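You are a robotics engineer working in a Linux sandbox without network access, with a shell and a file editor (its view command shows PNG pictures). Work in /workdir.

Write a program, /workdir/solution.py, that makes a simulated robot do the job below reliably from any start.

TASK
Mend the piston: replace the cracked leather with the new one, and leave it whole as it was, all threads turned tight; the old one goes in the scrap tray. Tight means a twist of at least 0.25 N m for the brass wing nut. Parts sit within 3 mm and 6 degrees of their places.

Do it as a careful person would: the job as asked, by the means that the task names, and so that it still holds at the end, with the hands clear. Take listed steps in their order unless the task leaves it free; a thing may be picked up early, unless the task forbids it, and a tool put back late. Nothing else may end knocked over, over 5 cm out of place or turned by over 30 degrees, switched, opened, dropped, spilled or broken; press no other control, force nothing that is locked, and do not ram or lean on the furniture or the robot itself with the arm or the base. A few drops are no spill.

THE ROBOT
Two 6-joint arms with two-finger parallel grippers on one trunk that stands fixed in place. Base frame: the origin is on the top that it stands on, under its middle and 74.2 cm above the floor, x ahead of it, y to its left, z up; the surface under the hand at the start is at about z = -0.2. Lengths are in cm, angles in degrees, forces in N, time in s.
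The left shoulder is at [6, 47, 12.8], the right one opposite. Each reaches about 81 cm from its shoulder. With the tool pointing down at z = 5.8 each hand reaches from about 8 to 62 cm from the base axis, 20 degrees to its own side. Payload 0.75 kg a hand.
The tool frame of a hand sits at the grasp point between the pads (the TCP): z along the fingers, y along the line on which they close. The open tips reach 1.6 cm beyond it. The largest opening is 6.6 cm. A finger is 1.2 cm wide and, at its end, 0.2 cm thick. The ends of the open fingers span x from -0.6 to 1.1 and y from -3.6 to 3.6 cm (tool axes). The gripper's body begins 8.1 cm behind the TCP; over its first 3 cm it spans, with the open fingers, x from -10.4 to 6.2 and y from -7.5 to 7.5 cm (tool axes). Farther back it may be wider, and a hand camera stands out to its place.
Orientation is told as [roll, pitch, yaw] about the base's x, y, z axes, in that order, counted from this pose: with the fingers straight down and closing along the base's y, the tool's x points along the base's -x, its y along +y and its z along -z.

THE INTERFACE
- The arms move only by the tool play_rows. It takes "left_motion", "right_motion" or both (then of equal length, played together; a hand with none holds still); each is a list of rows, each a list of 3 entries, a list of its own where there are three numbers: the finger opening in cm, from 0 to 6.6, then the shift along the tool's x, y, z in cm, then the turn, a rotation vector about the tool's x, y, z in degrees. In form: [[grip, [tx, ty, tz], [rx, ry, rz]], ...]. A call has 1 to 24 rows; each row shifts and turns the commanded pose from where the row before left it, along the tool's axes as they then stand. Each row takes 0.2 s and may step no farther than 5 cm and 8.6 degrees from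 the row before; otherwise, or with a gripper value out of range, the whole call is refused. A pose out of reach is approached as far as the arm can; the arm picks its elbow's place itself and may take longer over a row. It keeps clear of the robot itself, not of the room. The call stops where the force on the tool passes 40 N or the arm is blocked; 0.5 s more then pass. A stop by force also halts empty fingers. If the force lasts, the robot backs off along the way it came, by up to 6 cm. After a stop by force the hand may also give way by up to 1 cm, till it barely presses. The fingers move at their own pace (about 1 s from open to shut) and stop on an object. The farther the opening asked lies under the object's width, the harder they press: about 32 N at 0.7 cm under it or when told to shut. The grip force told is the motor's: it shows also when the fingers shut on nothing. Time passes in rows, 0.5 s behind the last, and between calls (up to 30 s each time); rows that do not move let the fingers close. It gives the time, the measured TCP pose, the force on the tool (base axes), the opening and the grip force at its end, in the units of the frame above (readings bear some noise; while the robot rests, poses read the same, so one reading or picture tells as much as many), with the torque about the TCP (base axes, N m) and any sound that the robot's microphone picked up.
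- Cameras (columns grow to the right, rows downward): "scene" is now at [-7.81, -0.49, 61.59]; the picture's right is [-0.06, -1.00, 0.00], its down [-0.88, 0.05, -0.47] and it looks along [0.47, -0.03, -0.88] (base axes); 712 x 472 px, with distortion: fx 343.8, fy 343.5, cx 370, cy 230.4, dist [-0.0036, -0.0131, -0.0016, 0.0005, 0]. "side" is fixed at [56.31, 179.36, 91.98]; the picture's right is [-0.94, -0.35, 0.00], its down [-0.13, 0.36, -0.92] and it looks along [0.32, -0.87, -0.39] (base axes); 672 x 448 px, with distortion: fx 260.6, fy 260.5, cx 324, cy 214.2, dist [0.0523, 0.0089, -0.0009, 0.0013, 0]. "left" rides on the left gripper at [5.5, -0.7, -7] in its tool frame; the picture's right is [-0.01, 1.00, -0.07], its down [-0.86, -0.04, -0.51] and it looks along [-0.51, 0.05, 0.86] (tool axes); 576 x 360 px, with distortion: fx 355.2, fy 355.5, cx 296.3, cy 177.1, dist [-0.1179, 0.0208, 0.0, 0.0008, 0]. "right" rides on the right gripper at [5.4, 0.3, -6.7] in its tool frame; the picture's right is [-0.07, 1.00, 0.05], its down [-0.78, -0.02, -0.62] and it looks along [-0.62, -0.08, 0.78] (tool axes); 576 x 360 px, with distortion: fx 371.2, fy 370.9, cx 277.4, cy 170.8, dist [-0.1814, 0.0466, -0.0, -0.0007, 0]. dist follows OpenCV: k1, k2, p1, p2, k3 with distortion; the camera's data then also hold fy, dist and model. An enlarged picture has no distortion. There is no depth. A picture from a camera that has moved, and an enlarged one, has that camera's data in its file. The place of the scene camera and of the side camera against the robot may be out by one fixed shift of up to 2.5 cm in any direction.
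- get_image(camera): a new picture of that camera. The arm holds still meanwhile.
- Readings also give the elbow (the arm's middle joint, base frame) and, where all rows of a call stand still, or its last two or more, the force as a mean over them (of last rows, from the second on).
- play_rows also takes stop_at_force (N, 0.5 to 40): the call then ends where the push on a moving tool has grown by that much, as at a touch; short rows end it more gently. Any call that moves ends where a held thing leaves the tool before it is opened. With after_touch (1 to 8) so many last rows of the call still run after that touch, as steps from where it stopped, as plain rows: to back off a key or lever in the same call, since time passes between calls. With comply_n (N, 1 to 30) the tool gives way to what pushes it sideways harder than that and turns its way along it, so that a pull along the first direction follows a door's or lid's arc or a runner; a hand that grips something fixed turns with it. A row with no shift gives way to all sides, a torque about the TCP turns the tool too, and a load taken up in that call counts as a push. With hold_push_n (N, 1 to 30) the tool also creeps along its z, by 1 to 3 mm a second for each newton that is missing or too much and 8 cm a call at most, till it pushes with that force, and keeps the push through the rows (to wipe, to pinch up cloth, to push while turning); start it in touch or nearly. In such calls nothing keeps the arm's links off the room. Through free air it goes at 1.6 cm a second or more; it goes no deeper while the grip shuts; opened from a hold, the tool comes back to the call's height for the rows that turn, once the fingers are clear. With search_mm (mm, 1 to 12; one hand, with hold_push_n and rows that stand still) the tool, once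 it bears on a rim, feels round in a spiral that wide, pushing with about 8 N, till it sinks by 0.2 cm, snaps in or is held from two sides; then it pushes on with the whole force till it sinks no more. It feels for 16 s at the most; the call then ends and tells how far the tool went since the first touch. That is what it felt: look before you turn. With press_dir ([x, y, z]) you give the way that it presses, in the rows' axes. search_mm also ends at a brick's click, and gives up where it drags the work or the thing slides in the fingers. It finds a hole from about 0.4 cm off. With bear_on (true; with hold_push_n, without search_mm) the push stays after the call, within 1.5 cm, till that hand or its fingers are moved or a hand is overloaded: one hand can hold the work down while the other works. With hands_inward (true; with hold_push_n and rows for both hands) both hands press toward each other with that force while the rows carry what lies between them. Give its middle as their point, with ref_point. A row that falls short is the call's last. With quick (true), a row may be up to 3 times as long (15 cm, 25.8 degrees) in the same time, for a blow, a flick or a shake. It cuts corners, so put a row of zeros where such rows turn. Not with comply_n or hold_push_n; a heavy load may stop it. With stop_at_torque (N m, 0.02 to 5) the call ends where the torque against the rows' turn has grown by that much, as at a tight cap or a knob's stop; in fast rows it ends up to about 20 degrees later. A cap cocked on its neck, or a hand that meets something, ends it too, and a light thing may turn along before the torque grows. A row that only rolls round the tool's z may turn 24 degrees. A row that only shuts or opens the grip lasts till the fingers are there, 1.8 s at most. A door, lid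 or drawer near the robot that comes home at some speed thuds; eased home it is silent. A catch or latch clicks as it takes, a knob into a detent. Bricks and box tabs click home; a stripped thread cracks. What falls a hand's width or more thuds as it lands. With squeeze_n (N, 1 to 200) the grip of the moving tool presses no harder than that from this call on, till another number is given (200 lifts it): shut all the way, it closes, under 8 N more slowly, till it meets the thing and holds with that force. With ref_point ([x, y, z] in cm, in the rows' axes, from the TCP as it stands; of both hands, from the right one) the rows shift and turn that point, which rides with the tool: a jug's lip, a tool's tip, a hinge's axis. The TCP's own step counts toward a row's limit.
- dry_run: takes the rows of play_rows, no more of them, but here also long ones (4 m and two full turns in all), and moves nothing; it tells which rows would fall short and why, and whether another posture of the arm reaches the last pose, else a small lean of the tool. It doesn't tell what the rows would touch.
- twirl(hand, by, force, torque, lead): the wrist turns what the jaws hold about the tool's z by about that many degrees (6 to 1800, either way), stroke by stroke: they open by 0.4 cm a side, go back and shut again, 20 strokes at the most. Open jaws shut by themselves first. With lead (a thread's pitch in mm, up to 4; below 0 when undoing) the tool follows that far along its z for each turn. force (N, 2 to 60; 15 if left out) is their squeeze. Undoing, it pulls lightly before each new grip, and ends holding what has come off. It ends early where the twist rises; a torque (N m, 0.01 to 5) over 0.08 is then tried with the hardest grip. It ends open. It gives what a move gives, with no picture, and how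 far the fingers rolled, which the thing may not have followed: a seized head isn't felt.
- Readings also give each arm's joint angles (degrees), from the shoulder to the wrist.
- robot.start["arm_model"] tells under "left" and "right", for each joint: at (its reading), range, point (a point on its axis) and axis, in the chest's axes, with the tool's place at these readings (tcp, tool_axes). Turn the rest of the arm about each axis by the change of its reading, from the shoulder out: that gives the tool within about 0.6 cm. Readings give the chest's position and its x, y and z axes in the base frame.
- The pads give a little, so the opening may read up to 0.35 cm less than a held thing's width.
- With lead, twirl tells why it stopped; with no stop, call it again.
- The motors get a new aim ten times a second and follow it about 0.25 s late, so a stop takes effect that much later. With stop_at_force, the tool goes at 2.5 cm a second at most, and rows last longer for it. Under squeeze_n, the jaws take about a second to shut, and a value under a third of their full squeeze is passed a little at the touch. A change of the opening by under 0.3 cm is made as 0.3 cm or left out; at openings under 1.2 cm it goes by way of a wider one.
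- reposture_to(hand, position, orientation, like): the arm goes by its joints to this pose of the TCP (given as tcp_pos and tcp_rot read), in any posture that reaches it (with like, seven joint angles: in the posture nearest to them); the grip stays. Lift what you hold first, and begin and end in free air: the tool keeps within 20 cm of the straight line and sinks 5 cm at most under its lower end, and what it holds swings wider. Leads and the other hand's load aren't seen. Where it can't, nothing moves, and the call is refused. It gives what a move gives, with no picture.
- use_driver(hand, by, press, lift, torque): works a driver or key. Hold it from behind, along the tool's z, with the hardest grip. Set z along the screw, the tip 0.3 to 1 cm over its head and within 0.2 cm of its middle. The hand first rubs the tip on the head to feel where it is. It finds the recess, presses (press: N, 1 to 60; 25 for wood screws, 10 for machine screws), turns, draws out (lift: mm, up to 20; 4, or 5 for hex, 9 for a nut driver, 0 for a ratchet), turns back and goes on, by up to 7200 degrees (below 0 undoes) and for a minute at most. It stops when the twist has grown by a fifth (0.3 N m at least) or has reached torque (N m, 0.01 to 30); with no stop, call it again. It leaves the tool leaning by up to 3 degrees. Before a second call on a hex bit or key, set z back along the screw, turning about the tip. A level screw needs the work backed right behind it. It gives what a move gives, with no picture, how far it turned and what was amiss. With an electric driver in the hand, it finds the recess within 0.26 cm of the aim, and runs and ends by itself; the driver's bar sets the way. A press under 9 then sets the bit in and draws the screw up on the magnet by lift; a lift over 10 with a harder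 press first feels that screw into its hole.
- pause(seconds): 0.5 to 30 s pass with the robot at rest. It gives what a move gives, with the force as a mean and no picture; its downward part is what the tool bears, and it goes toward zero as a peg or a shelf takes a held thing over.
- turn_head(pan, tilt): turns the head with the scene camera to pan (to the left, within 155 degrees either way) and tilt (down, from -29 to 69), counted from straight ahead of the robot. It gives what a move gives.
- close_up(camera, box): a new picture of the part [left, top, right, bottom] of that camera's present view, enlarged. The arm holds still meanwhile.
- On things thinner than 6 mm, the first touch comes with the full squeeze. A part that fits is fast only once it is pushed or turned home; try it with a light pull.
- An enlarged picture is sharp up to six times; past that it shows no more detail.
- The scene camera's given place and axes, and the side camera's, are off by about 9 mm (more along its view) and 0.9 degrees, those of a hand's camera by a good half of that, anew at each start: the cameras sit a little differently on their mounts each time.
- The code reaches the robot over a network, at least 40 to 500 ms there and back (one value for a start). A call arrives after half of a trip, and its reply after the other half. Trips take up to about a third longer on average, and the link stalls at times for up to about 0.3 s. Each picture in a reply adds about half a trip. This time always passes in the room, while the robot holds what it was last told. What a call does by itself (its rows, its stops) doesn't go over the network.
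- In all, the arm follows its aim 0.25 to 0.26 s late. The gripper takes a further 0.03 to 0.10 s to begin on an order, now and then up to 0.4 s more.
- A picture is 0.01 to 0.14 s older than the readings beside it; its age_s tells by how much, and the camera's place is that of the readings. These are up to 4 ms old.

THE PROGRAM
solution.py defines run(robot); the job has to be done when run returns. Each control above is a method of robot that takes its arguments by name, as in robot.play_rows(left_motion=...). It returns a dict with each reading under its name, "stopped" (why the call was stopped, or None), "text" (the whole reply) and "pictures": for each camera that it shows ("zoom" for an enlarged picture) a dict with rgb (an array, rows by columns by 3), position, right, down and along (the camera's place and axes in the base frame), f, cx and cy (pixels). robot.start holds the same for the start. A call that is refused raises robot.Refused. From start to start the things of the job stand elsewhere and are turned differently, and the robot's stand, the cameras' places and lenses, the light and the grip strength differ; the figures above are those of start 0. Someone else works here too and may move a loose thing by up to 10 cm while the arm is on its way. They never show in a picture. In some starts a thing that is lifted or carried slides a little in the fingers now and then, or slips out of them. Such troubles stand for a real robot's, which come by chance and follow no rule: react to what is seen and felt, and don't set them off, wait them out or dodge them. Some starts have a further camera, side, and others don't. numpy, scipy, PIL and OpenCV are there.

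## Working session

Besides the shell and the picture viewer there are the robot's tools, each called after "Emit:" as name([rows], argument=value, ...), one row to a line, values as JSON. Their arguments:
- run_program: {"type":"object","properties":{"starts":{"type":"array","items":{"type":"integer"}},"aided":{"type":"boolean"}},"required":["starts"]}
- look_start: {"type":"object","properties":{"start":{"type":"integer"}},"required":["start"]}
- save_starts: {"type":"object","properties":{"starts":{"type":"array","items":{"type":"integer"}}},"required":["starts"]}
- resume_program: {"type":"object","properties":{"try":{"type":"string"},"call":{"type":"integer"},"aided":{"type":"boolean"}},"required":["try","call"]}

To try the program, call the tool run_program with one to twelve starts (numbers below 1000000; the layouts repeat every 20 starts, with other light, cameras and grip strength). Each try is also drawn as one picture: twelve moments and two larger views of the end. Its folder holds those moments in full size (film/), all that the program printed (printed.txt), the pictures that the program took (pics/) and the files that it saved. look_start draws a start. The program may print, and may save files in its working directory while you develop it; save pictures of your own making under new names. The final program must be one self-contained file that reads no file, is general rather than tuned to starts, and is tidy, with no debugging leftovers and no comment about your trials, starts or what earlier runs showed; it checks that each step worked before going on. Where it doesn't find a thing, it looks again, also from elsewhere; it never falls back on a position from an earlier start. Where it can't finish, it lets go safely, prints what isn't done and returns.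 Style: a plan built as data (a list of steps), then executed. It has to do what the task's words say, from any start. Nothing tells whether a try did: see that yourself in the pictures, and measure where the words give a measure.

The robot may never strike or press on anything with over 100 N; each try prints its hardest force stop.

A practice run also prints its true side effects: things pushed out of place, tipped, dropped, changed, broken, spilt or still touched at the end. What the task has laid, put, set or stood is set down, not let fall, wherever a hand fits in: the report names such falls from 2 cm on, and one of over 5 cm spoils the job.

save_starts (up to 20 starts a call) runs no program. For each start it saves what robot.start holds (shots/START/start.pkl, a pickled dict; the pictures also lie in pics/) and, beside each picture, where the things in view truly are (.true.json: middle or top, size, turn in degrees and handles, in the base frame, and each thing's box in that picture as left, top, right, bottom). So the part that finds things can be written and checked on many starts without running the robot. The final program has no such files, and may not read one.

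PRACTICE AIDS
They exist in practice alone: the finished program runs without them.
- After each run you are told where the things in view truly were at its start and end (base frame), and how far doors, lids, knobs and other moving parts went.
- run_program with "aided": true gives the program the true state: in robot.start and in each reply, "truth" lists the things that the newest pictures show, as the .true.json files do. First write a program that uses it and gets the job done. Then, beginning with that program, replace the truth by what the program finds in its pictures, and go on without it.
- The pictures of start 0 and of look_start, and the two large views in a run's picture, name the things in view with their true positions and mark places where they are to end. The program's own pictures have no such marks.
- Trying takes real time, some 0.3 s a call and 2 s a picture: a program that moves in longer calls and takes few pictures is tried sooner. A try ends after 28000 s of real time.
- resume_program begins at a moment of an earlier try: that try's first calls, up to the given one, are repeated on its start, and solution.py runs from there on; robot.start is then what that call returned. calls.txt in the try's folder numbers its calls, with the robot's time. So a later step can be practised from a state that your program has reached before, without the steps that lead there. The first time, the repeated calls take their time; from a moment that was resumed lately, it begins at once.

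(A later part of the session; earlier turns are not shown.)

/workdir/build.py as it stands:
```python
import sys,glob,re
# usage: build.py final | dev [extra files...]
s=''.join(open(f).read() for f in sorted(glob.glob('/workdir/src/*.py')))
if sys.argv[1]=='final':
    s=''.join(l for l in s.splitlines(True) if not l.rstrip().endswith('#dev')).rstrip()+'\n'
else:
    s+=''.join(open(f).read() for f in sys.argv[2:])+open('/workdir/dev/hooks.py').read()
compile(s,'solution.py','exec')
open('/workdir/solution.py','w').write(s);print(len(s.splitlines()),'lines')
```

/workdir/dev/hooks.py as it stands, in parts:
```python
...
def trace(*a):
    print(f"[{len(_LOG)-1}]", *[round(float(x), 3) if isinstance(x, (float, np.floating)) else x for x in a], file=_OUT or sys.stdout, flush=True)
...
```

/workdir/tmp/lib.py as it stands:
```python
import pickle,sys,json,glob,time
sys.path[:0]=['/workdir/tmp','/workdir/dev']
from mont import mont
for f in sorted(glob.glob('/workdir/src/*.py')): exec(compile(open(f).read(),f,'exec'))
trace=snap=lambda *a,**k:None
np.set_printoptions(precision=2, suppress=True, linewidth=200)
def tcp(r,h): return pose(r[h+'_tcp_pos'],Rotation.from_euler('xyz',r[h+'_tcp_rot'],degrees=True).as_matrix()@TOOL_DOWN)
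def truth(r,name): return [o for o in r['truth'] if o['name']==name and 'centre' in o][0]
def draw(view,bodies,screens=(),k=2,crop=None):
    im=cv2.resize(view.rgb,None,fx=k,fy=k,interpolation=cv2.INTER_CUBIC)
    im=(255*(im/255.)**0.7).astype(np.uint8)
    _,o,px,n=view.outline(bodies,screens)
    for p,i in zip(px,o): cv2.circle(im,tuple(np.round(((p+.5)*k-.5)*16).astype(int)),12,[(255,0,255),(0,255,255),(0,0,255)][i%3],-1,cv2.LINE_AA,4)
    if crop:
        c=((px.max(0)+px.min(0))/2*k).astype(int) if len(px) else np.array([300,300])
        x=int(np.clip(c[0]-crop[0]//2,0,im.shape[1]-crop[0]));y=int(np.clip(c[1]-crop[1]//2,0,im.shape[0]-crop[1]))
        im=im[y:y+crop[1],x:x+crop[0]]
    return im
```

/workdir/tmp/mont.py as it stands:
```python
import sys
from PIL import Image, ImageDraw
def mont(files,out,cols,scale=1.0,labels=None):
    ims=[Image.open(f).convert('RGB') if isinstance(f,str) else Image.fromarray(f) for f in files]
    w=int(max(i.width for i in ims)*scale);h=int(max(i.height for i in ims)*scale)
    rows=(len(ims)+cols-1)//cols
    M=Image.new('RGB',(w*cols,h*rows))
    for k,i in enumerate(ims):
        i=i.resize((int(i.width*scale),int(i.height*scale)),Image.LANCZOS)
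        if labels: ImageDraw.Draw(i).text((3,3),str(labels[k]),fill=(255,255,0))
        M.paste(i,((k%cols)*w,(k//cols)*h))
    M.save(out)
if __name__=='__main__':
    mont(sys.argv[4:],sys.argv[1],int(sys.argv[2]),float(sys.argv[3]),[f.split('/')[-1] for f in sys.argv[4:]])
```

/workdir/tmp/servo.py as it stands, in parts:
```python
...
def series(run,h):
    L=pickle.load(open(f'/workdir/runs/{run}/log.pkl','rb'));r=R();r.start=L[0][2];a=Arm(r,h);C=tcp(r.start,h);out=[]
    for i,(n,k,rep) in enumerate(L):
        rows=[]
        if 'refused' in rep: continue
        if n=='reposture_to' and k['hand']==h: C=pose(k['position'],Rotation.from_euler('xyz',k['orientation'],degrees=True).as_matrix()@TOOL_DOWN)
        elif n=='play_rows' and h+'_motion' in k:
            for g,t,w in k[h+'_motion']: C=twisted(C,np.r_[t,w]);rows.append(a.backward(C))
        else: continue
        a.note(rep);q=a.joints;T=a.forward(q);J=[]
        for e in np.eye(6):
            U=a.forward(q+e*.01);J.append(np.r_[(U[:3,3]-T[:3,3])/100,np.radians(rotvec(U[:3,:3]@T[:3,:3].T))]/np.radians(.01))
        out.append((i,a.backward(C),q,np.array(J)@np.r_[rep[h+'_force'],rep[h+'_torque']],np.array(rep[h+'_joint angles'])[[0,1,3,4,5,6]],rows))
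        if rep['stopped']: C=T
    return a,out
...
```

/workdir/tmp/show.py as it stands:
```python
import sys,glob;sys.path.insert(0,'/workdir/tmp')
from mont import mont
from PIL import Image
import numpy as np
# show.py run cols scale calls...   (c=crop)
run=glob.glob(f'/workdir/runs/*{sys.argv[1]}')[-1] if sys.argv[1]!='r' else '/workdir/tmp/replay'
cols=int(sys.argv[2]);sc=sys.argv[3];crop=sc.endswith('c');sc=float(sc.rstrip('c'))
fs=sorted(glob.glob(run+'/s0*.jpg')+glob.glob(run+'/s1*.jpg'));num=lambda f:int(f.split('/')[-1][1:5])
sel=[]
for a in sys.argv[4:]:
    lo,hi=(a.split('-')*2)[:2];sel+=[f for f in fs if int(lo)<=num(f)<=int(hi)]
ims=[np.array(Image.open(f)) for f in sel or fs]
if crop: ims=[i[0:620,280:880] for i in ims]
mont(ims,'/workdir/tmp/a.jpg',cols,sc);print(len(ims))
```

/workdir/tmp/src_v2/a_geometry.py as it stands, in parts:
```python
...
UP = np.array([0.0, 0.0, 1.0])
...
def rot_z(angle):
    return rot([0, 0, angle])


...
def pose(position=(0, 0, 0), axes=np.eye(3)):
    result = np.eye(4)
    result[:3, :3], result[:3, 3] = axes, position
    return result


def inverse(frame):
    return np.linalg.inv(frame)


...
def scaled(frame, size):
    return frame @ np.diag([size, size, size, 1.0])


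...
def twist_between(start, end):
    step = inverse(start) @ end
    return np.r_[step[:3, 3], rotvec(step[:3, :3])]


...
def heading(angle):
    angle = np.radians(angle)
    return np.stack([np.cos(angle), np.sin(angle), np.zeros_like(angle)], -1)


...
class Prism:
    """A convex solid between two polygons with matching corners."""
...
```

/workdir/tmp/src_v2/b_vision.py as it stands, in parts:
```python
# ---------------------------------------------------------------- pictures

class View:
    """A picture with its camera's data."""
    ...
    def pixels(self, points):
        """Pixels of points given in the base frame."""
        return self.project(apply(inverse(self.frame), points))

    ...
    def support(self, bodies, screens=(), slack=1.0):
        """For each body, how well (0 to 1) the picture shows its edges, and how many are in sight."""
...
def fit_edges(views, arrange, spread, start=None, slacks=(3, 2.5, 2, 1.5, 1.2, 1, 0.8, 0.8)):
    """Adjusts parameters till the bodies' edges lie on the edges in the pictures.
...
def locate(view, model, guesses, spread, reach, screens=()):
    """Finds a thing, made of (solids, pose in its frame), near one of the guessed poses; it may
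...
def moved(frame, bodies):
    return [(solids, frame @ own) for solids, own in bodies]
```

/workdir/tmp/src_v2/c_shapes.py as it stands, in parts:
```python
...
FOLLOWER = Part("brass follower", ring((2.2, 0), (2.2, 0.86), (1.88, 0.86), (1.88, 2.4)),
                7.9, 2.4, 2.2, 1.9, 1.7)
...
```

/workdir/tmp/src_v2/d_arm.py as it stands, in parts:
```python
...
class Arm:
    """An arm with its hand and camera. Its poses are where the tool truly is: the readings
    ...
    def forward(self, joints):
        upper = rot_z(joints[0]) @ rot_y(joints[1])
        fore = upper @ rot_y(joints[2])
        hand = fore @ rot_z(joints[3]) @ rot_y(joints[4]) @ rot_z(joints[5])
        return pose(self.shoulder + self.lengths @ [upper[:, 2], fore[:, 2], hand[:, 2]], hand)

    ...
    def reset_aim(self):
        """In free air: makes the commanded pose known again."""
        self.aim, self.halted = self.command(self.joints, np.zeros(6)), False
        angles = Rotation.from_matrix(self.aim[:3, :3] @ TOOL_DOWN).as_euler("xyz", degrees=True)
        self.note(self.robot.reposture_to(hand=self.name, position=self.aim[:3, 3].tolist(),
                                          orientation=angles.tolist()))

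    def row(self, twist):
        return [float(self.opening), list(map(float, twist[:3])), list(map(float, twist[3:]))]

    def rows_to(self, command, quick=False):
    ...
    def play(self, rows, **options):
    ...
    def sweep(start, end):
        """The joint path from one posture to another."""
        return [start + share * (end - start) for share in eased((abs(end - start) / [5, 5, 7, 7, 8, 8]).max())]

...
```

Emit:
run_program(starts=[5], aided=true)

```text
start 5: the program ran to its end; ended at 196 s after 125 calls; force stops 0; side effects: none; picture: runs/017_start5/film.png
truly, at the start (base frame, cm): new leather middle [17.7, -1.2, 0.8], turned 180.0 degrees; brass follower middle [25.1, -2.0, 9.4], turned -93.0 degrees; red rubber valve middle [25.1, -2.0, 11.3], turned -93.0 degrees; steel valve guard middle [25.1, -2.0, 12.7], turned -93.0 degrees; white spacer middle [25.1, -2.0, 14.0], turned -93.0 degrees; brass wing nut middle [25.1, -2.0, 15.8], turned -93.0 degrees; cracked leather middle [25.1, -2.0, 8.6], turned -93.0 degrees; scrap tray top [26.1, -22.2, 0.4], turned -101.0 degrees; scrap tray middle [26.1, -22.2, 1.3], turned -101.0 degrees
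truly, at the end (base frame, cm): new leather middle [17.7, -1.2, 0.8], turned 180.0 degrees; brass follower middle [25.1, -2.0, 9.4], turned -93.0 degrees; red rubber valve middle [25.1, -2.0, 11.3], turned -93.0 degrees; steel valve guard middle [25.1, -2.0, 12.7], turned -93.0 degrees; white spacer middle [25.1, -2.0, 14.0], turned -93.0 degrees; brass wing nut middle [25.1, -2.0, 15.8], turned -93.0 degrees; cracked leather middle [25.1, -2.0, 8.6], turned -93.0 degrees; scrap tray top [26.1, -22.2, 0.4], turned -101.0 degrees; scrap tray middle [26.1, -22.2, 1.3], turned -101.0 degrees; piston leaflet middle [56.3, 5.5, 14.3], turned -103.0 degrees
```

```bash
cd /workdir && cat runs/017_start5/out.txt | cut -c1-150
```

```text
[5] reset centre [ 0.06 -1.34 -0.41  0.03 -0.02  0.13] half [0.26 1.23 0.1  0.12 0.37 0.08]
[7] again centre [-0.06 -1.54 -0.21  0.04 -0.22 -0.09] half [ 0.11  1.25 -0.12  0.13  0.37  0.03]
[10] reset centre [-0.04 -1.43 -0.35 -0.01 -0.1  -0.08] half [0.13 1.15 0.25 0.17 0.4  0.15]
[12] again centre [ 0.04 -1.5  -0.32 -0.06 -0.2  -0.  ] half [0.17 1.11 0.08 0.02 0.36 0.08]
[15] reset centre [-0.02 -1.42 -0.24  0.05  0.08  0.01] half [ 0.03  1.19  0.33  0.13  0.18 -0.1 ]
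[17] again centre [ 0.08 -1.28 -0.33 -0.15 -0.   -0.17] half [0.12 1.15 0.21 0.12 0.28 0.14]
[20] reset centre [ 0.07 -1.28 -0.68 -0.01  0.13  0.09] half [ 0.16  1.36 -0.16  0.17  0.55  0.04]
[22] again centre [ 0.04 -1.26 -0.41 -0.06 -0.1   0.06] half [0.19 1.15 0.19 0.12 0.36 0.06]
[27] tour centre [ 0.05 -1.67  0.05  0.04 -0.35 -0.14] half [ 0.11  1.17 -0.01  0.12  0.43  0.19]
[32] tour centre [ 0.08 -1.52 -0.28 -0.01 -0.07 -0.05] half [0.19 1.19 0.24 0.17 0.26 0.21]
[37] tour centre [ 0.13 -1.62  0.12 -0.07 -0.28  0.14] half [0.15 0.98 0.52 0.12 0.09 0.02]
[42] tour centre [ 0.03 -1.85  0.45  0.04 -0.52 -0.11] half [0.11 1.26 0.   0.13 0.39 0.04]
[44] wiggle 1 1 [ 0.01 -0.04  0.04 -0.   -0.11  0.01]
[45] wiggle 1 -1 [-0.04  0.07 -0.26  0.2   0.19 -0.01]
[46] wiggle 1 1 [ 0.04 -0.03  0.11 -0.01 -0.29  0.03]
[47] wiggle 1 -1 [-0.02  0.02 -0.06  0.    0.14 -0.01]
[48] wiggle 1 0 [-0.01  0.11 -0.06  0.   -0.06 -0.01]
[49] wiggle 1 0 [ 0.   -0.    0.03 -0.   -0.02 -0.  ]
[50] wiggle 2 1 [-0.   -0.01  0.09  0.    0.02 -0.  ]
[51] wiggle 2 -1 [-0.   -0.01 -0.02  0.    0.03 -0.  ]
[52] wiggle 2 1 [-0.01  0.03 -0.05  0.    0.02 -0.01]
[53] wiggle 2 -1 [ 0.04 -0.02  0.03 -0.1  -0.01  0.03]
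[54] wiggle 2 0 [0. 0. 0. 0. 0. 0.]
[55] wiggle 2 0 [0. 0. 0. 0. 0. 0.]
[56] wiggle 4 1 [0. 0. 0. 0. 0. 0.]
[57] wiggle 4 -1 [ 0.    0.02 -0.03 -0.    0.01  0.01]
[58] wiggle 4 1 [0. 0. 0. 0. 0. 0.]
[59] wiggle 4 -1 [-0.    0.01 -0.18  0.    0.16 -0.  ]
[60] wiggle 4 0 [ 0.   -0.01  0.02 -0.   -0.11  0.  ]
[61] wiggle 4 0 [-0.01  0.01 -0.01  0.    0.01 -0.01]
[77] ramp 4
[77] [[ 0.    0.03  0.03  0.03  0.03 -0.01  0.04  0.04  0.04  0.04  0.04 -0.09 -0.02 -0.03 -0.03 -0.03]
 [ 0.   -0.05 -0.05 -0.05 -0.05  0.2   0.11  0.04  0.04  0.05  0.05  0.04 -0.09 -0.11 -0.11 -0.11]
 [ 0.    0.    0.    0.    0.    0.01  0.01  0.01  0.01  0.01  0.01  0.01  0.01  0.    0.    0.  ]
 [ 0.    0.12  0.12  0.12  0.12  0.41  0.54  0.62  0.62  0.52  0.52  0.35  0.32  0.24  0.24  0.24]]
[93] ramp 3
[93] [[ 0.    0.    0.04  0.06  0.06  0.04  0.04  0.04  0.04  0.04  0.04  0.01  0.01  0.03  0.03  0.03]
 [ 0.    0.   -0.04 -0.07 -0.07 -0.02 -0.02 -0.02 -0.02 -0.02 -0.02  0.03  0.03 -0.16 -0.16 -0.16]
 [ 0.    0.    0.31  0.31  0.31  0.51  0.51  0.51  0.51  0.51  0.51  0.51  0.51  0.1   0.1   0.1 ]
 [ 0.    0.   -0.2  -0.19 -0.19 -0.23 -0.23 -0.23 -0.23 -0.23 -0.23 -0.24 -0.24  0.02  0.02  0.02]]
[109] ramp 2
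[109] [[ 0.   -0.04 -0.04 -0.02 -0.02  0.04  0.03  0.03 -0.01  0.01  0.03  0.04  0.04 -0.04 -0.03 -0.01]
 [ 0.    0.25  0.27  0.82  0.82  1.01  1.2   1.2   1.11  1.04  0.68  0.66  0.66  0.5   0.48  0.13]
 [ 0.    0.    0.    0.01  0.01  0.02  0.02  0.02  0.02 -0.09 -0.1  -0.1  -0.1  -0.1  -0.1  -0.1 ]
 [ 0.   -0.11 -0.13 -0.3  -0.3  -0.26 -0.23 -0.23 -0.2  -0.15 -0.11 -0.1  -0.1  -0.25 -0.25 -0.01]]
[125] ramp 1
[125] [[ 0.12 -0.03  0.08  0.03  0.65  0.91  1.49  1.39  1.42  1.46  1.46  1.48  1.46  1.41  1.51  1.48]
 [ 0.08  0.48  0.41  0.49  0.57  0.4   0.29  0.23  0.2   0.11  0.11  0.07  0.14  0.29 -0.02 -0.03]
 [ 0.   -0.    0.   -0.    0.01  0.01  0.02  0.02  0.02  0.02  0.02 -0.08  0.12  0.02 -0.08 -0.08]
 [-0.1  -0.36 -0.29 -0.42 -0.53 -0.41 -0.38 -0.33 -0.32 -0.17 -0.17 -0.15 -0.31 -0.5  -0.18 -0.25]]
[125] END calls 126 pics 4 clock 195.7 cpu 0.646
```

```bash
cd /workdir && cat > dev/e8.py <<'E'

def run(robot):
    a = Arm(robot, 'right')
    q0 = np.array([67, 10, 70, 1.5, 95, 1.])
    def go(*qs):
        a.play([r for q in qs for r in a.rows_to(a.forward(q))])
    def probe(tag):
        out = []
        for s in (1, -1):
            go(*[q0 + s * d for d in (4, 4, 3, 2, 1, .5, 0)]); out.append(twist_between(a.forward(q0), a.forward(a.joints)))
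        trace(tag, 'centre', (out[0] + out[1]) / 2)
    a.reset_aim(); go(*a.sweep(a.joints, q0))
    for t in ([0, 0, 0, 0, 0, 0], [0, .004, 0, 0, 0, 0], [0, .014, 0, 0, 0, 0], [0, .03, 0, 0, 0, 0], [0, 0, 0, 0, 0, .04], [0, 0, 0, 0, 0, .014], [0, 0, 0, 0, 0, .1]):
        a.reset_aim(); t = np.array(t)
        for _ in range(5): a.play([a.row(t)] * 23 + [a.row(-23 * t)])
        probe(str(list(map(float, t))))
E
python build.py dev dev/e8.py
```

```text
1726 lines
```

Emit:
resume_program(try="017_start5", call=1, aided=true)

```text
start 5: the program ran to its end; ended at 232 s after 58 calls; force stops 0; side effects: none; picture: runs/018_start5/film.png
truly, at the start (base frame, cm): new leather middle [17.7, -1.2, 0.8], turned 180.0 degrees; brass follower middle [25.1, -2.0, 9.4], turned -93.0 degrees; red rubber valve middle [25.1, -2.0, 11.3], turned -93.0 degrees; steel valve guard middle [25.1, -2.0, 12.7], turned -93.0 degrees; white spacer middle [25.1, -2.0, 14.0], turned -93.0 degrees; brass wing nut middle [25.1, -2.0, 15.8], turned -93.0 degrees; cracked leather middle [25.1, -2.0, 8.6], turned -93.0 degrees; scrap tray top [26.1, -22.2, 0.4], turned -101.0 degrees; scrap tray middle [26.1, -22.2, 1.3], turned -101.0 degrees
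truly, at the end (base frame, cm): new leather middle [17.7, -1.2, 0.8], turned 180.0 degrees; brass follower middle [25.1, -2.0, 9.4], turned -93.0 degrees; red rubber valve middle [25.1, -2.0, 11.3], turned -93.0 degrees; steel valve guard middle [25.1, -2.0, 12.7], turned -93.0 degrees; white spacer middle [25.1, -2.0, 14.0], turned -93.0 degrees; brass wing nut middle [25.1, -2.0, 15.8], turned -93.0 degrees; cracked leather middle [25.1, -2.0, 8.6], turned -93.0 degrees; scrap tray top [26.1, -22.2, 0.4], turned -101.0 degrees; scrap tray middle [26.1, -22.2, 1.3], turned -101.0 degrees; piston leaflet middle [56.3, 5.5, 14.3], turned -103.0 degrees
```

```bash
cd /workdir && cat runs/018*/out.txt | cut -c1-150
```

```text
[10] [0.0, 0.0, 0.0, 0.0, 0.0, 0.0] centre [-0.13 -0.01  0.78 -0.03  1.22  0.06]
[18] [0.0, 0.004, 0.0, 0.0, 0.0, 0.0] centre [-0.01 -0.57  0.9  -0.08  1.43  0.02]
[26] [0.0, 0.014, 0.0, 0.0, 0.0, 0.0] centre [-0.11 -0.41  0.79 -0.02  1.37  0.17]
[34] [0.0, 0.03, 0.0, 0.0, 0.0, 0.0] centre [-0.13 -0.11  0.8   0.12  1.33  0.01]
[42] [0.0, 0.0, 0.0, 0.0, 0.0, 0.04] centre [-0.06 -0.03  0.8   0.03  1.32  0.12]
[50] [0.0, 0.0, 0.0, 0.0, 0.0, 0.014] centre [-0.05 -0.11  0.78  0.1   1.33 -0.28]
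[58] [0.0, 0.0, 0.0, 0.0, 0.0, 0.1] centre [-0.13 -0.07  0.8   0.03  1.42  0.07]
[58] END calls 59 pics 0 clock 231.9 cpu 0.277
```

```bash
cd /workdir/tmp && cat > nut.py <<'E'
import glob,numpy as np,sys,re
for f in sorted(glob.glob(f'/workdir/runs/{sys.argv[1]}*/out.txt')):
    ph=0;D=[[],[]];G=[[],[]];z0=None;S=[];ev=[]
    for l in open(f):
        w=l.replace('[',' ').replace(']',' ').replace(',',' ').split()
        if 'fasten' in w: ph=1
        if w[1:2]==['nut'] and w[5]!='None':
            z=(float(w[5])+float(w[6]))/2;z0=z0 or z;D[ph].append((float(w[3]),z-z0));S.append(float(w[2]))
        if w[1:3]==['gripped','brass'] and w[3]=='wing': G[ph].append(float(w[8]))
        if w[1:2] in(['held'],['comes']): ev.append(w[1][0])
        if 'torque grew' in l: ev.append('T%d(%.2f)'%(ph,D[ph][-1][0]))
    print(f.split('/')[3],'sup %.2f'%min(S),*['n%d bias %.2f±%.2f %.2f..%.2f true %.2f..%.2f h %.2f..%.2f |'%(len(d),*(lambda e:(e.mean(),e.std()))(np.array(d)@[1,-1]),d[0][0],d[-1][0],d[0][1],d[-1][1],min(g),max(g)) for d,g in zip(D,G) if d],''.join(ev))
E
python nut.py 01[56]; cat > sup.py <<'E'
import glob,numpy as np,sys,re,collections
D=collections.defaultdict(list)
for f in sorted(glob.glob(f'/workdir/runs/{sys.argv[1]}*/out.txt')):
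    for l in open(f):
        m=re.match(r'\[(\d+)\]\s+(piston|calib|head|tray|search|rod|nut|on rod|hold|lying) ([a-z ]*)([\d.]+) ',l)
        if m: D[m[2]].append((float(m[4]),f.split('/')[3].replace('_start','.')[1:]+':'+m[1]))
for k,v in D.items():
    v.sort()
    if k=='search': v=[x for x in v if .27<x[0]<.58];print(k,*['%.2f@%s'%x for x in v]);continue
    print(k,len(v),'med %.2f'%v[len(v)//2][0],*['%.2f@%s'%x for x in v[:9 if k=='lying' else 5]])
E
python sup.py 01[56]
```

```text
015_start0 sup 0.38 n14 bias 0.01±0.03 0.00..1.01 true 0.00..1.00 h 0.14..0.44 | n14 bias -0.08±0.05 0.89..0.07 true 0.90..0.05 h 0.25..0.43 | hhhhcT1(-0.00)
015_start1 sup 0.10 n12 bias 2.62±5.77 0.10..-0.14 true 0.00..-15.10 h 0.16..0.72 | n11 bias 0.08±0.03 0.87..0.08 true 0.75..0.00 h 0.11..0.54 | hhcT1(0.11)
016_start10 sup 0.48 n12 bias -0.06±0.03 -0.09..0.80 true 0.00..0.85 h 0.13..0.39 | n12 bias -0.11±0.03 0.77..-0.02 true 0.80..0.05 h 0.14..0.58 | hhcT1(-0.04)
016_start11 sup 0.56 n12 bias 0.03±0.02 0.04..0.95 true 0.00..0.95 h 0.15..0.38 | n13 bias 0.06±0.05 0.93..-0.08 true 0.95..0.00 h 0.25..0.43 | hhhcT1(0.13)
016_start2 sup 0.36 n12 bias -0.03±0.02 -0.01..0.74 true 0.00..0.75 h 0.22..0.39 | n12 bias -0.04±0.02 0.68..-0.05 true 0.70..0.00 h 0.04..0.43 | hcT1(0.05)
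016_start3 sup 0.58 n11 bias 0.03±0.01 0.01..0.71 true 0.00..0.70 h 0.18..0.51 | n11 bias -0.03±0.06 0.71..-0.01 true 0.70..0.00 h 0.19..0.42 | hcT1(0.01)
016_start4 sup 0.36 n12 bias 0.06±0.02 0.02..0.87 true 0.00..0.80 h 0.07..0.46 | n13 bias -0.09±0.04 0.73..0.00 true 0.80..0.00 h 0.14..0.47 | hhhcT1(-0.06)
016_start5 sup 0.56 n15 bias -0.02±0.02 0.02..1.10 true 0.00..1.10 h 0.14..0.54 | n15 bias -0.04±0.03 1.04..0.01 true 1.10..0.00 h 0.17..0.71 | hhhhhhcT1(-0.02)
016_start6 sup 0.52 n16 bias -0.00±0.03 0.09..0.94 true 0.00..0.90 h 0.12..0.47 | n12 bias -0.08±0.02 0.76..-0.06 true 0.80..0.00 h 0.25..0.47 | hhhhhhhcT1(-0.01)
016_start7 sup 0.57 n15 bias 0.01±0.01 0.02..1.01 true 0.00..1.00 h 0.10..0.43 | n15 bias -0.02±0.01 0.97..0.05 true 1.00..0.05 h 0.27..0.58 | hhhhhcT1(0.07)
016_start8 sup 0.50 n15 bias 0.03±0.03 -0.00..1.14 true 0.00..1.05 h 0.10..0.47 | n15 bias -0.01±0.02 1.06..-0.03 true 1.05..0.00 h 0.13..0.58 | hhhhhcT1(-0.03)
016_start9 sup 0.35 n14 bias -0.02±0.05 0.02..0.98 true 0.00..1.00 h 0.07..0.42 | n15 bias -0.05±0.02 0.91..-0.02 true 0.95..0.05 h 0.17..0.57 | hhhhcT1(0.03)
piston 12 med 0.61 0.56@16.6:9 0.56@15.1:9 0.58@16.10:9 0.59@16.2:9 0.59@16.7:9
calib 77 med 0.54 0.16@15.1:13 0.23@16.11:14 0.30@16.8:13 0.44@16.10:21 0.44@16.6:22
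head 12 med 0.60 0.54@16.6:28 0.55@15.1:27 0.57@16.10:27 0.58@16.9:26 0.58@16.7:25
tray 44 med 0.51 0.41@15.1:28 0.43@15.1:108 0.45@16.10:28 0.45@16.2:364 0.46@16.2:170
search 0.28@15.1:124 0.29@15.1:269 0.30@16.9:28 0.31@15.1:128 0.31@15.1:121 0.31@15.1:274 0.31@16.11:32 0.32@15.1:265 0.35@15.1:118
rod 507 med 0.58 0.42@16.10:294 0.43@16.10:309 0.44@16.10:288 0.44@16.10:88 0.44@16.10:67
nut 318 med 0.61 0.10@15.1:110 0.17@15.1:110 0.35@16.9:398 0.36@16.4:379 0.36@16.2:361
hold 157 med 0.63 0.41@16.10:148 0.41@16.6:298 0.46@16.6:137 0.49@16.6:196 0.49@16.10:163
lying 149 med 0.69 0.03@16.4:178 0.04@16.8:193 0.06@15.1:254 0.07@16.10:189 0.09@16.11:234 0.12@16.6:205 0.48@16.8:123 0.50@16.10:269 0.51@16.2:264
on rod 122 med 0.69 0.54@16.2:226 0.56@15.0:259 0.58@16.6:189 0.59@16.2:128 0.59@16.6:132
```

```bash
cd /workdir/tmp && cat > t7.py <<'E'
from lib import *
import re
ims=[]
for run in ('016_start7','016_start10'):
    L=pickle.load(open(f'/workdir/runs/{run}/log.pkl','rb'));seen=set()
    for l in open(f'/workdir/runs/{run}/out.txt'):
        m=re.match(r'\[(\d+)\]\s+lying ([a-z ]*)',l)
        if m and m[2] not in seen and 'nut' not in m[2] and 'crack' not in m[2]:
            seen.add(m[2]);p=list(L[int(m[1])][2]['pictures'].values())[0];v=View(p);c=v.pixels(np.array(truth(L[int(m[1])][2],m[2].strip())['centre']))
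            im=v.rgb[20:230,170:410];ims.append((255*(im/255)**.7).astype(np.uint8))
mont(ims,'a.jpg',5,1.2)
s=pickle.load(open('/workdir/shots/0/start.pkl','rb'));print(open(glob.glob('/workdir/shots/0/pics/*scene*true.json')[0]).read()[:1500].replace('\n','').replace('  ',''))
E
python t7.py
```

```text
{"time_s": 0.0, "things": [{"name": "new leather", "centre": [24.7, 15.8, 0.6], "size": [5.6, 5.6, 1.6], "yaw": -55.0, "tilt": 0, "foot_top_z": [-0.2, 1.4], "box": [260, 212, 290, 239]}, {"name": "brass follower", "centre": [16.9, 4.7, 8.9], "size": [4.4, 4.2, 2.4], "yaw": -94.0, "tilt": 0, "foot_top_z": [7.7, 10.1], "box": [315, 237, 342, 254]}, {"name": "red rubber valve", "centre": [16.9, 4.7, 10.7], "size": [4.3, 4.1, 1.3], "yaw": -94.0, "tilt": 0, "foot_top_z": [10.1, 11.4], "box": [313, 231, 340, 249]}, {"name": "steel valve guard", "centre": [16.9, 4.7, 12.1], "size": [4.2, 4.0, 1.4], "yaw": -94.0, "tilt": 0, "foot_top_z": [11.4, 12.8], "box": [311, 218, 338, 244]}, {"name": "white spacer", "centre": [16.9, 4.7, 13.3], "size": [2.3, 2.2, 1.1], "yaw": -94.0, "tilt": 0, "foot_top_z": [12.8, 13.8], "box": [316, 226, 332, 236]}, {"name": "brass wing nut", "centre": [16.9, 4.7, 15.1], "size": [5.1, 2.1, 2.5], "yaw": -94.0, "tilt": 0, "foot_top_z": [13.8, 16.3], "box": [305, 217, 339, 232]}, {"name": "cracked leather", "centre": [16.9, 4.7, 8.1], "size": [5.6, 5.6, 1.6], "yaw": -94.0, "tilt": 0, "foot_top_z": [7.3, 8.9], "box": [311, 229, 344, 258]}, {"name": "scrap tray", "top": [17.1, -16.3, 0.3], "size": [11.3, 9.9], "yaw": -96.0}, {"name": "piston leaflet", "centre": [40.8, -3.9, 13.5], "size": [43.4, 19.9, 27.4], "yaw": -89.0, "tilt": 0, "foot_top_z": [-0.2, 27.2], "box": [230, 19, 498, 203]}, {"name": "scrap tray", "centre": [17.1, -16.3, 1.3], "size": [12.7, 11.3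, 2.9
```

View /workdir/tmp/a.jpg

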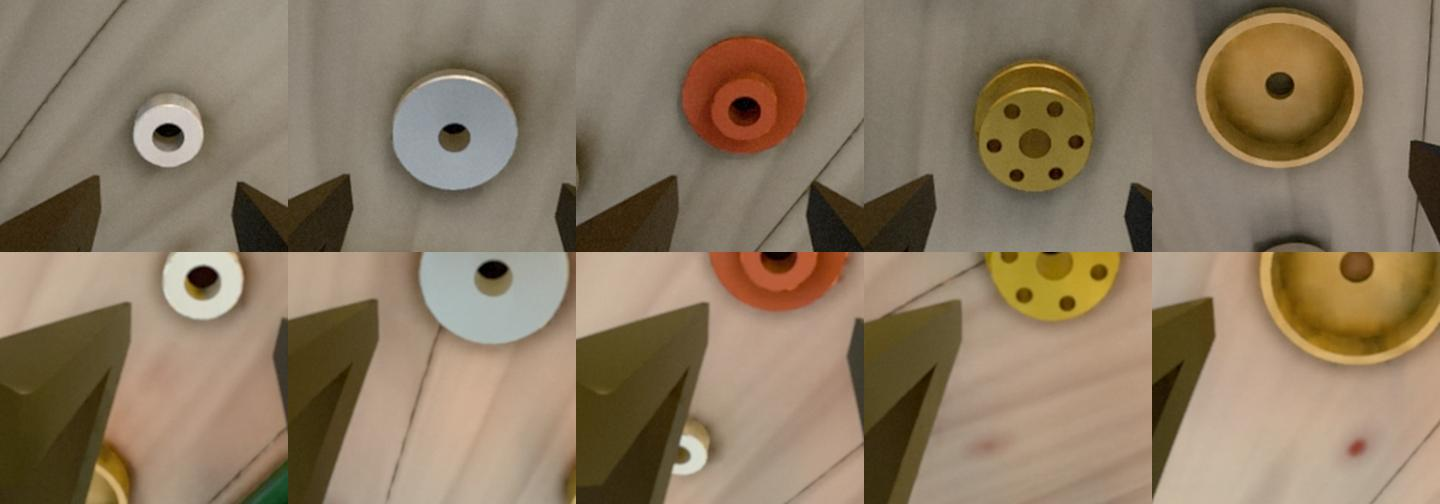

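```bash
cd /workdir/tmp && cat > slides.py <<'E'
import glob,numpy as np,sys,re
for f in sorted(glob.glob(f'/workdir/runs/{sys.argv[1]}*/out.txt')):
    for l in open(f):
        if ' STEP ' in l: st=' '.join(l.split()[3:-1])
        m=re.match(r'\[(\d+)\]\s+hold ([\d.]+) \[(.*?)\].*tilt ([\d.]+) (\w+)',l)
        if m:
            t=np.array(m[3].split(),float)
            if np.hypot(*t[:2])>.2 or abs(t[2])>.33 or abs(t[3:5]).max()>4 or m[5]!='None' and abs(int(m[5])-float(m[4]))>3.2 or float(m[2])<.45: print(f.split('/')[3],m[1],st,m[2],t,m[4],m[5])
E
python slides.py 01[56]; cat > t7.py <<'E'
from lib import *
import re
def ports(R,r): return [Prism(*(r*heading(np.arange(0.,360,45))+R*heading(a)+z*UP for z in(2.2,2.4)),spacing=9) for a in np.arange(0.,360,60)]
for run in ('016_start7','016_start10','016_start3','016_start9'):
    L=pickle.load(open(f'/workdir/runs/{run}/log.pkl','rb'))
    for l in open(f'/workdir/runs/{run}/out.txt'):
        m=re.match(r'\[(\d+)\]\s+lying brass follower',l)
        if m:
            r=L[int(m[1])][2];v=View(list(r['pictures'].values())[0]);t=truth(r,'brass follower');sz=t['size'][0]/4.4
            s,P=locate(v,[(FOLLOWER.solids,scaled(np.eye(4),sz))],[pose(np.array(t['centre'])+(d-1.2)*UP,rot_z(t['yaw'])) for d in(-2,-1,0,1,2)],[1,1,1,4,4,.01],150)
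            s,a=max((v.support(moved(inverse(v.frame)@P@pose(axes=rot_z(a)),[(ports(1.35,.27)+FOLLOWER.solids,scaled(np.eye(4),sz))]),slack=2)[0][0],a) for a in range(-10,50,3))
            x,_=fit_edges([v],lambda x:[(moved(inverse(v.frame)@P@pose(axes=rot_z(a+x[2])),[(ports(1.35+x[0],.27+x[1])+FOLLOWER.solids,scaled(np.eye(4),sz))]),())],[.2,.1,5]);print(run,s,a+x[2],1.35+x[0],.27+x[1]);break
E
python t7.py; grep -m1 ' piston ' ../runs/016_start7/out.txt
```

```text
016_start10 148 lay_aside brass follower 0.408 [-0.34 -0.32 -0.22 -6.04  1.37 -0.01] 6.197 2
016_start6 298 mount white spacer 0.415 [ 0.03  0.   -0.21 -0.29  0.92 -0.01] 0.927 0
016_start7 190 scrap cracked leather 0.582 [ 0.02 -0.    0.38 -0.28 -0.74 -0.08] 0.586 1
016_start7 0.7458484794289546 -1.6283612994125378 1.35 0.27
016_start10 0.8302216555254921 -0.8636660911846503 1.35 0.27
016_start3 0.7922142493744612 0.032092789044800174 1.35 0.27
016_start9 0.8267598308827669 -3.500759979076939 1.35 0.27
[9] piston 0.591 [23.35  3.89  2.05] 88.541 0.9
```

```bash
cd /workdir/tmp && sed -i 's/^            x,_=fit_edges.*/            print(run,max((round(v.support(moved(inverse(v.frame)@P@pose(axes=rot_z(b)),[(ports(R,q)+FOLLOWER.solids,scaled(np.eye(4),sz))]))[0][0],3),b,round(R,2),round(q,2)) for b in range(a-3,a+4) for R in np.arange(1.28,1.48,.02) for q in np.arange(.2,.34,.02)));break/' t7.py && python t7.py && python show.py 016_start10 2 .6 148 294
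```

```text
016_start7 (np.float64(0.63), -2, np.float64(1.36), np.float64(0.26))
016_start10 (np.float64(0.781), -1, np.float64(1.36), np.float64(0.28))
016_start3 (np.float64(0.711), 0, np.float64(1.36), np.float64(0.28))
016_start9 (np.float64(0.766), -4, np.float64(1.34), np.float64(0.28))
3
```

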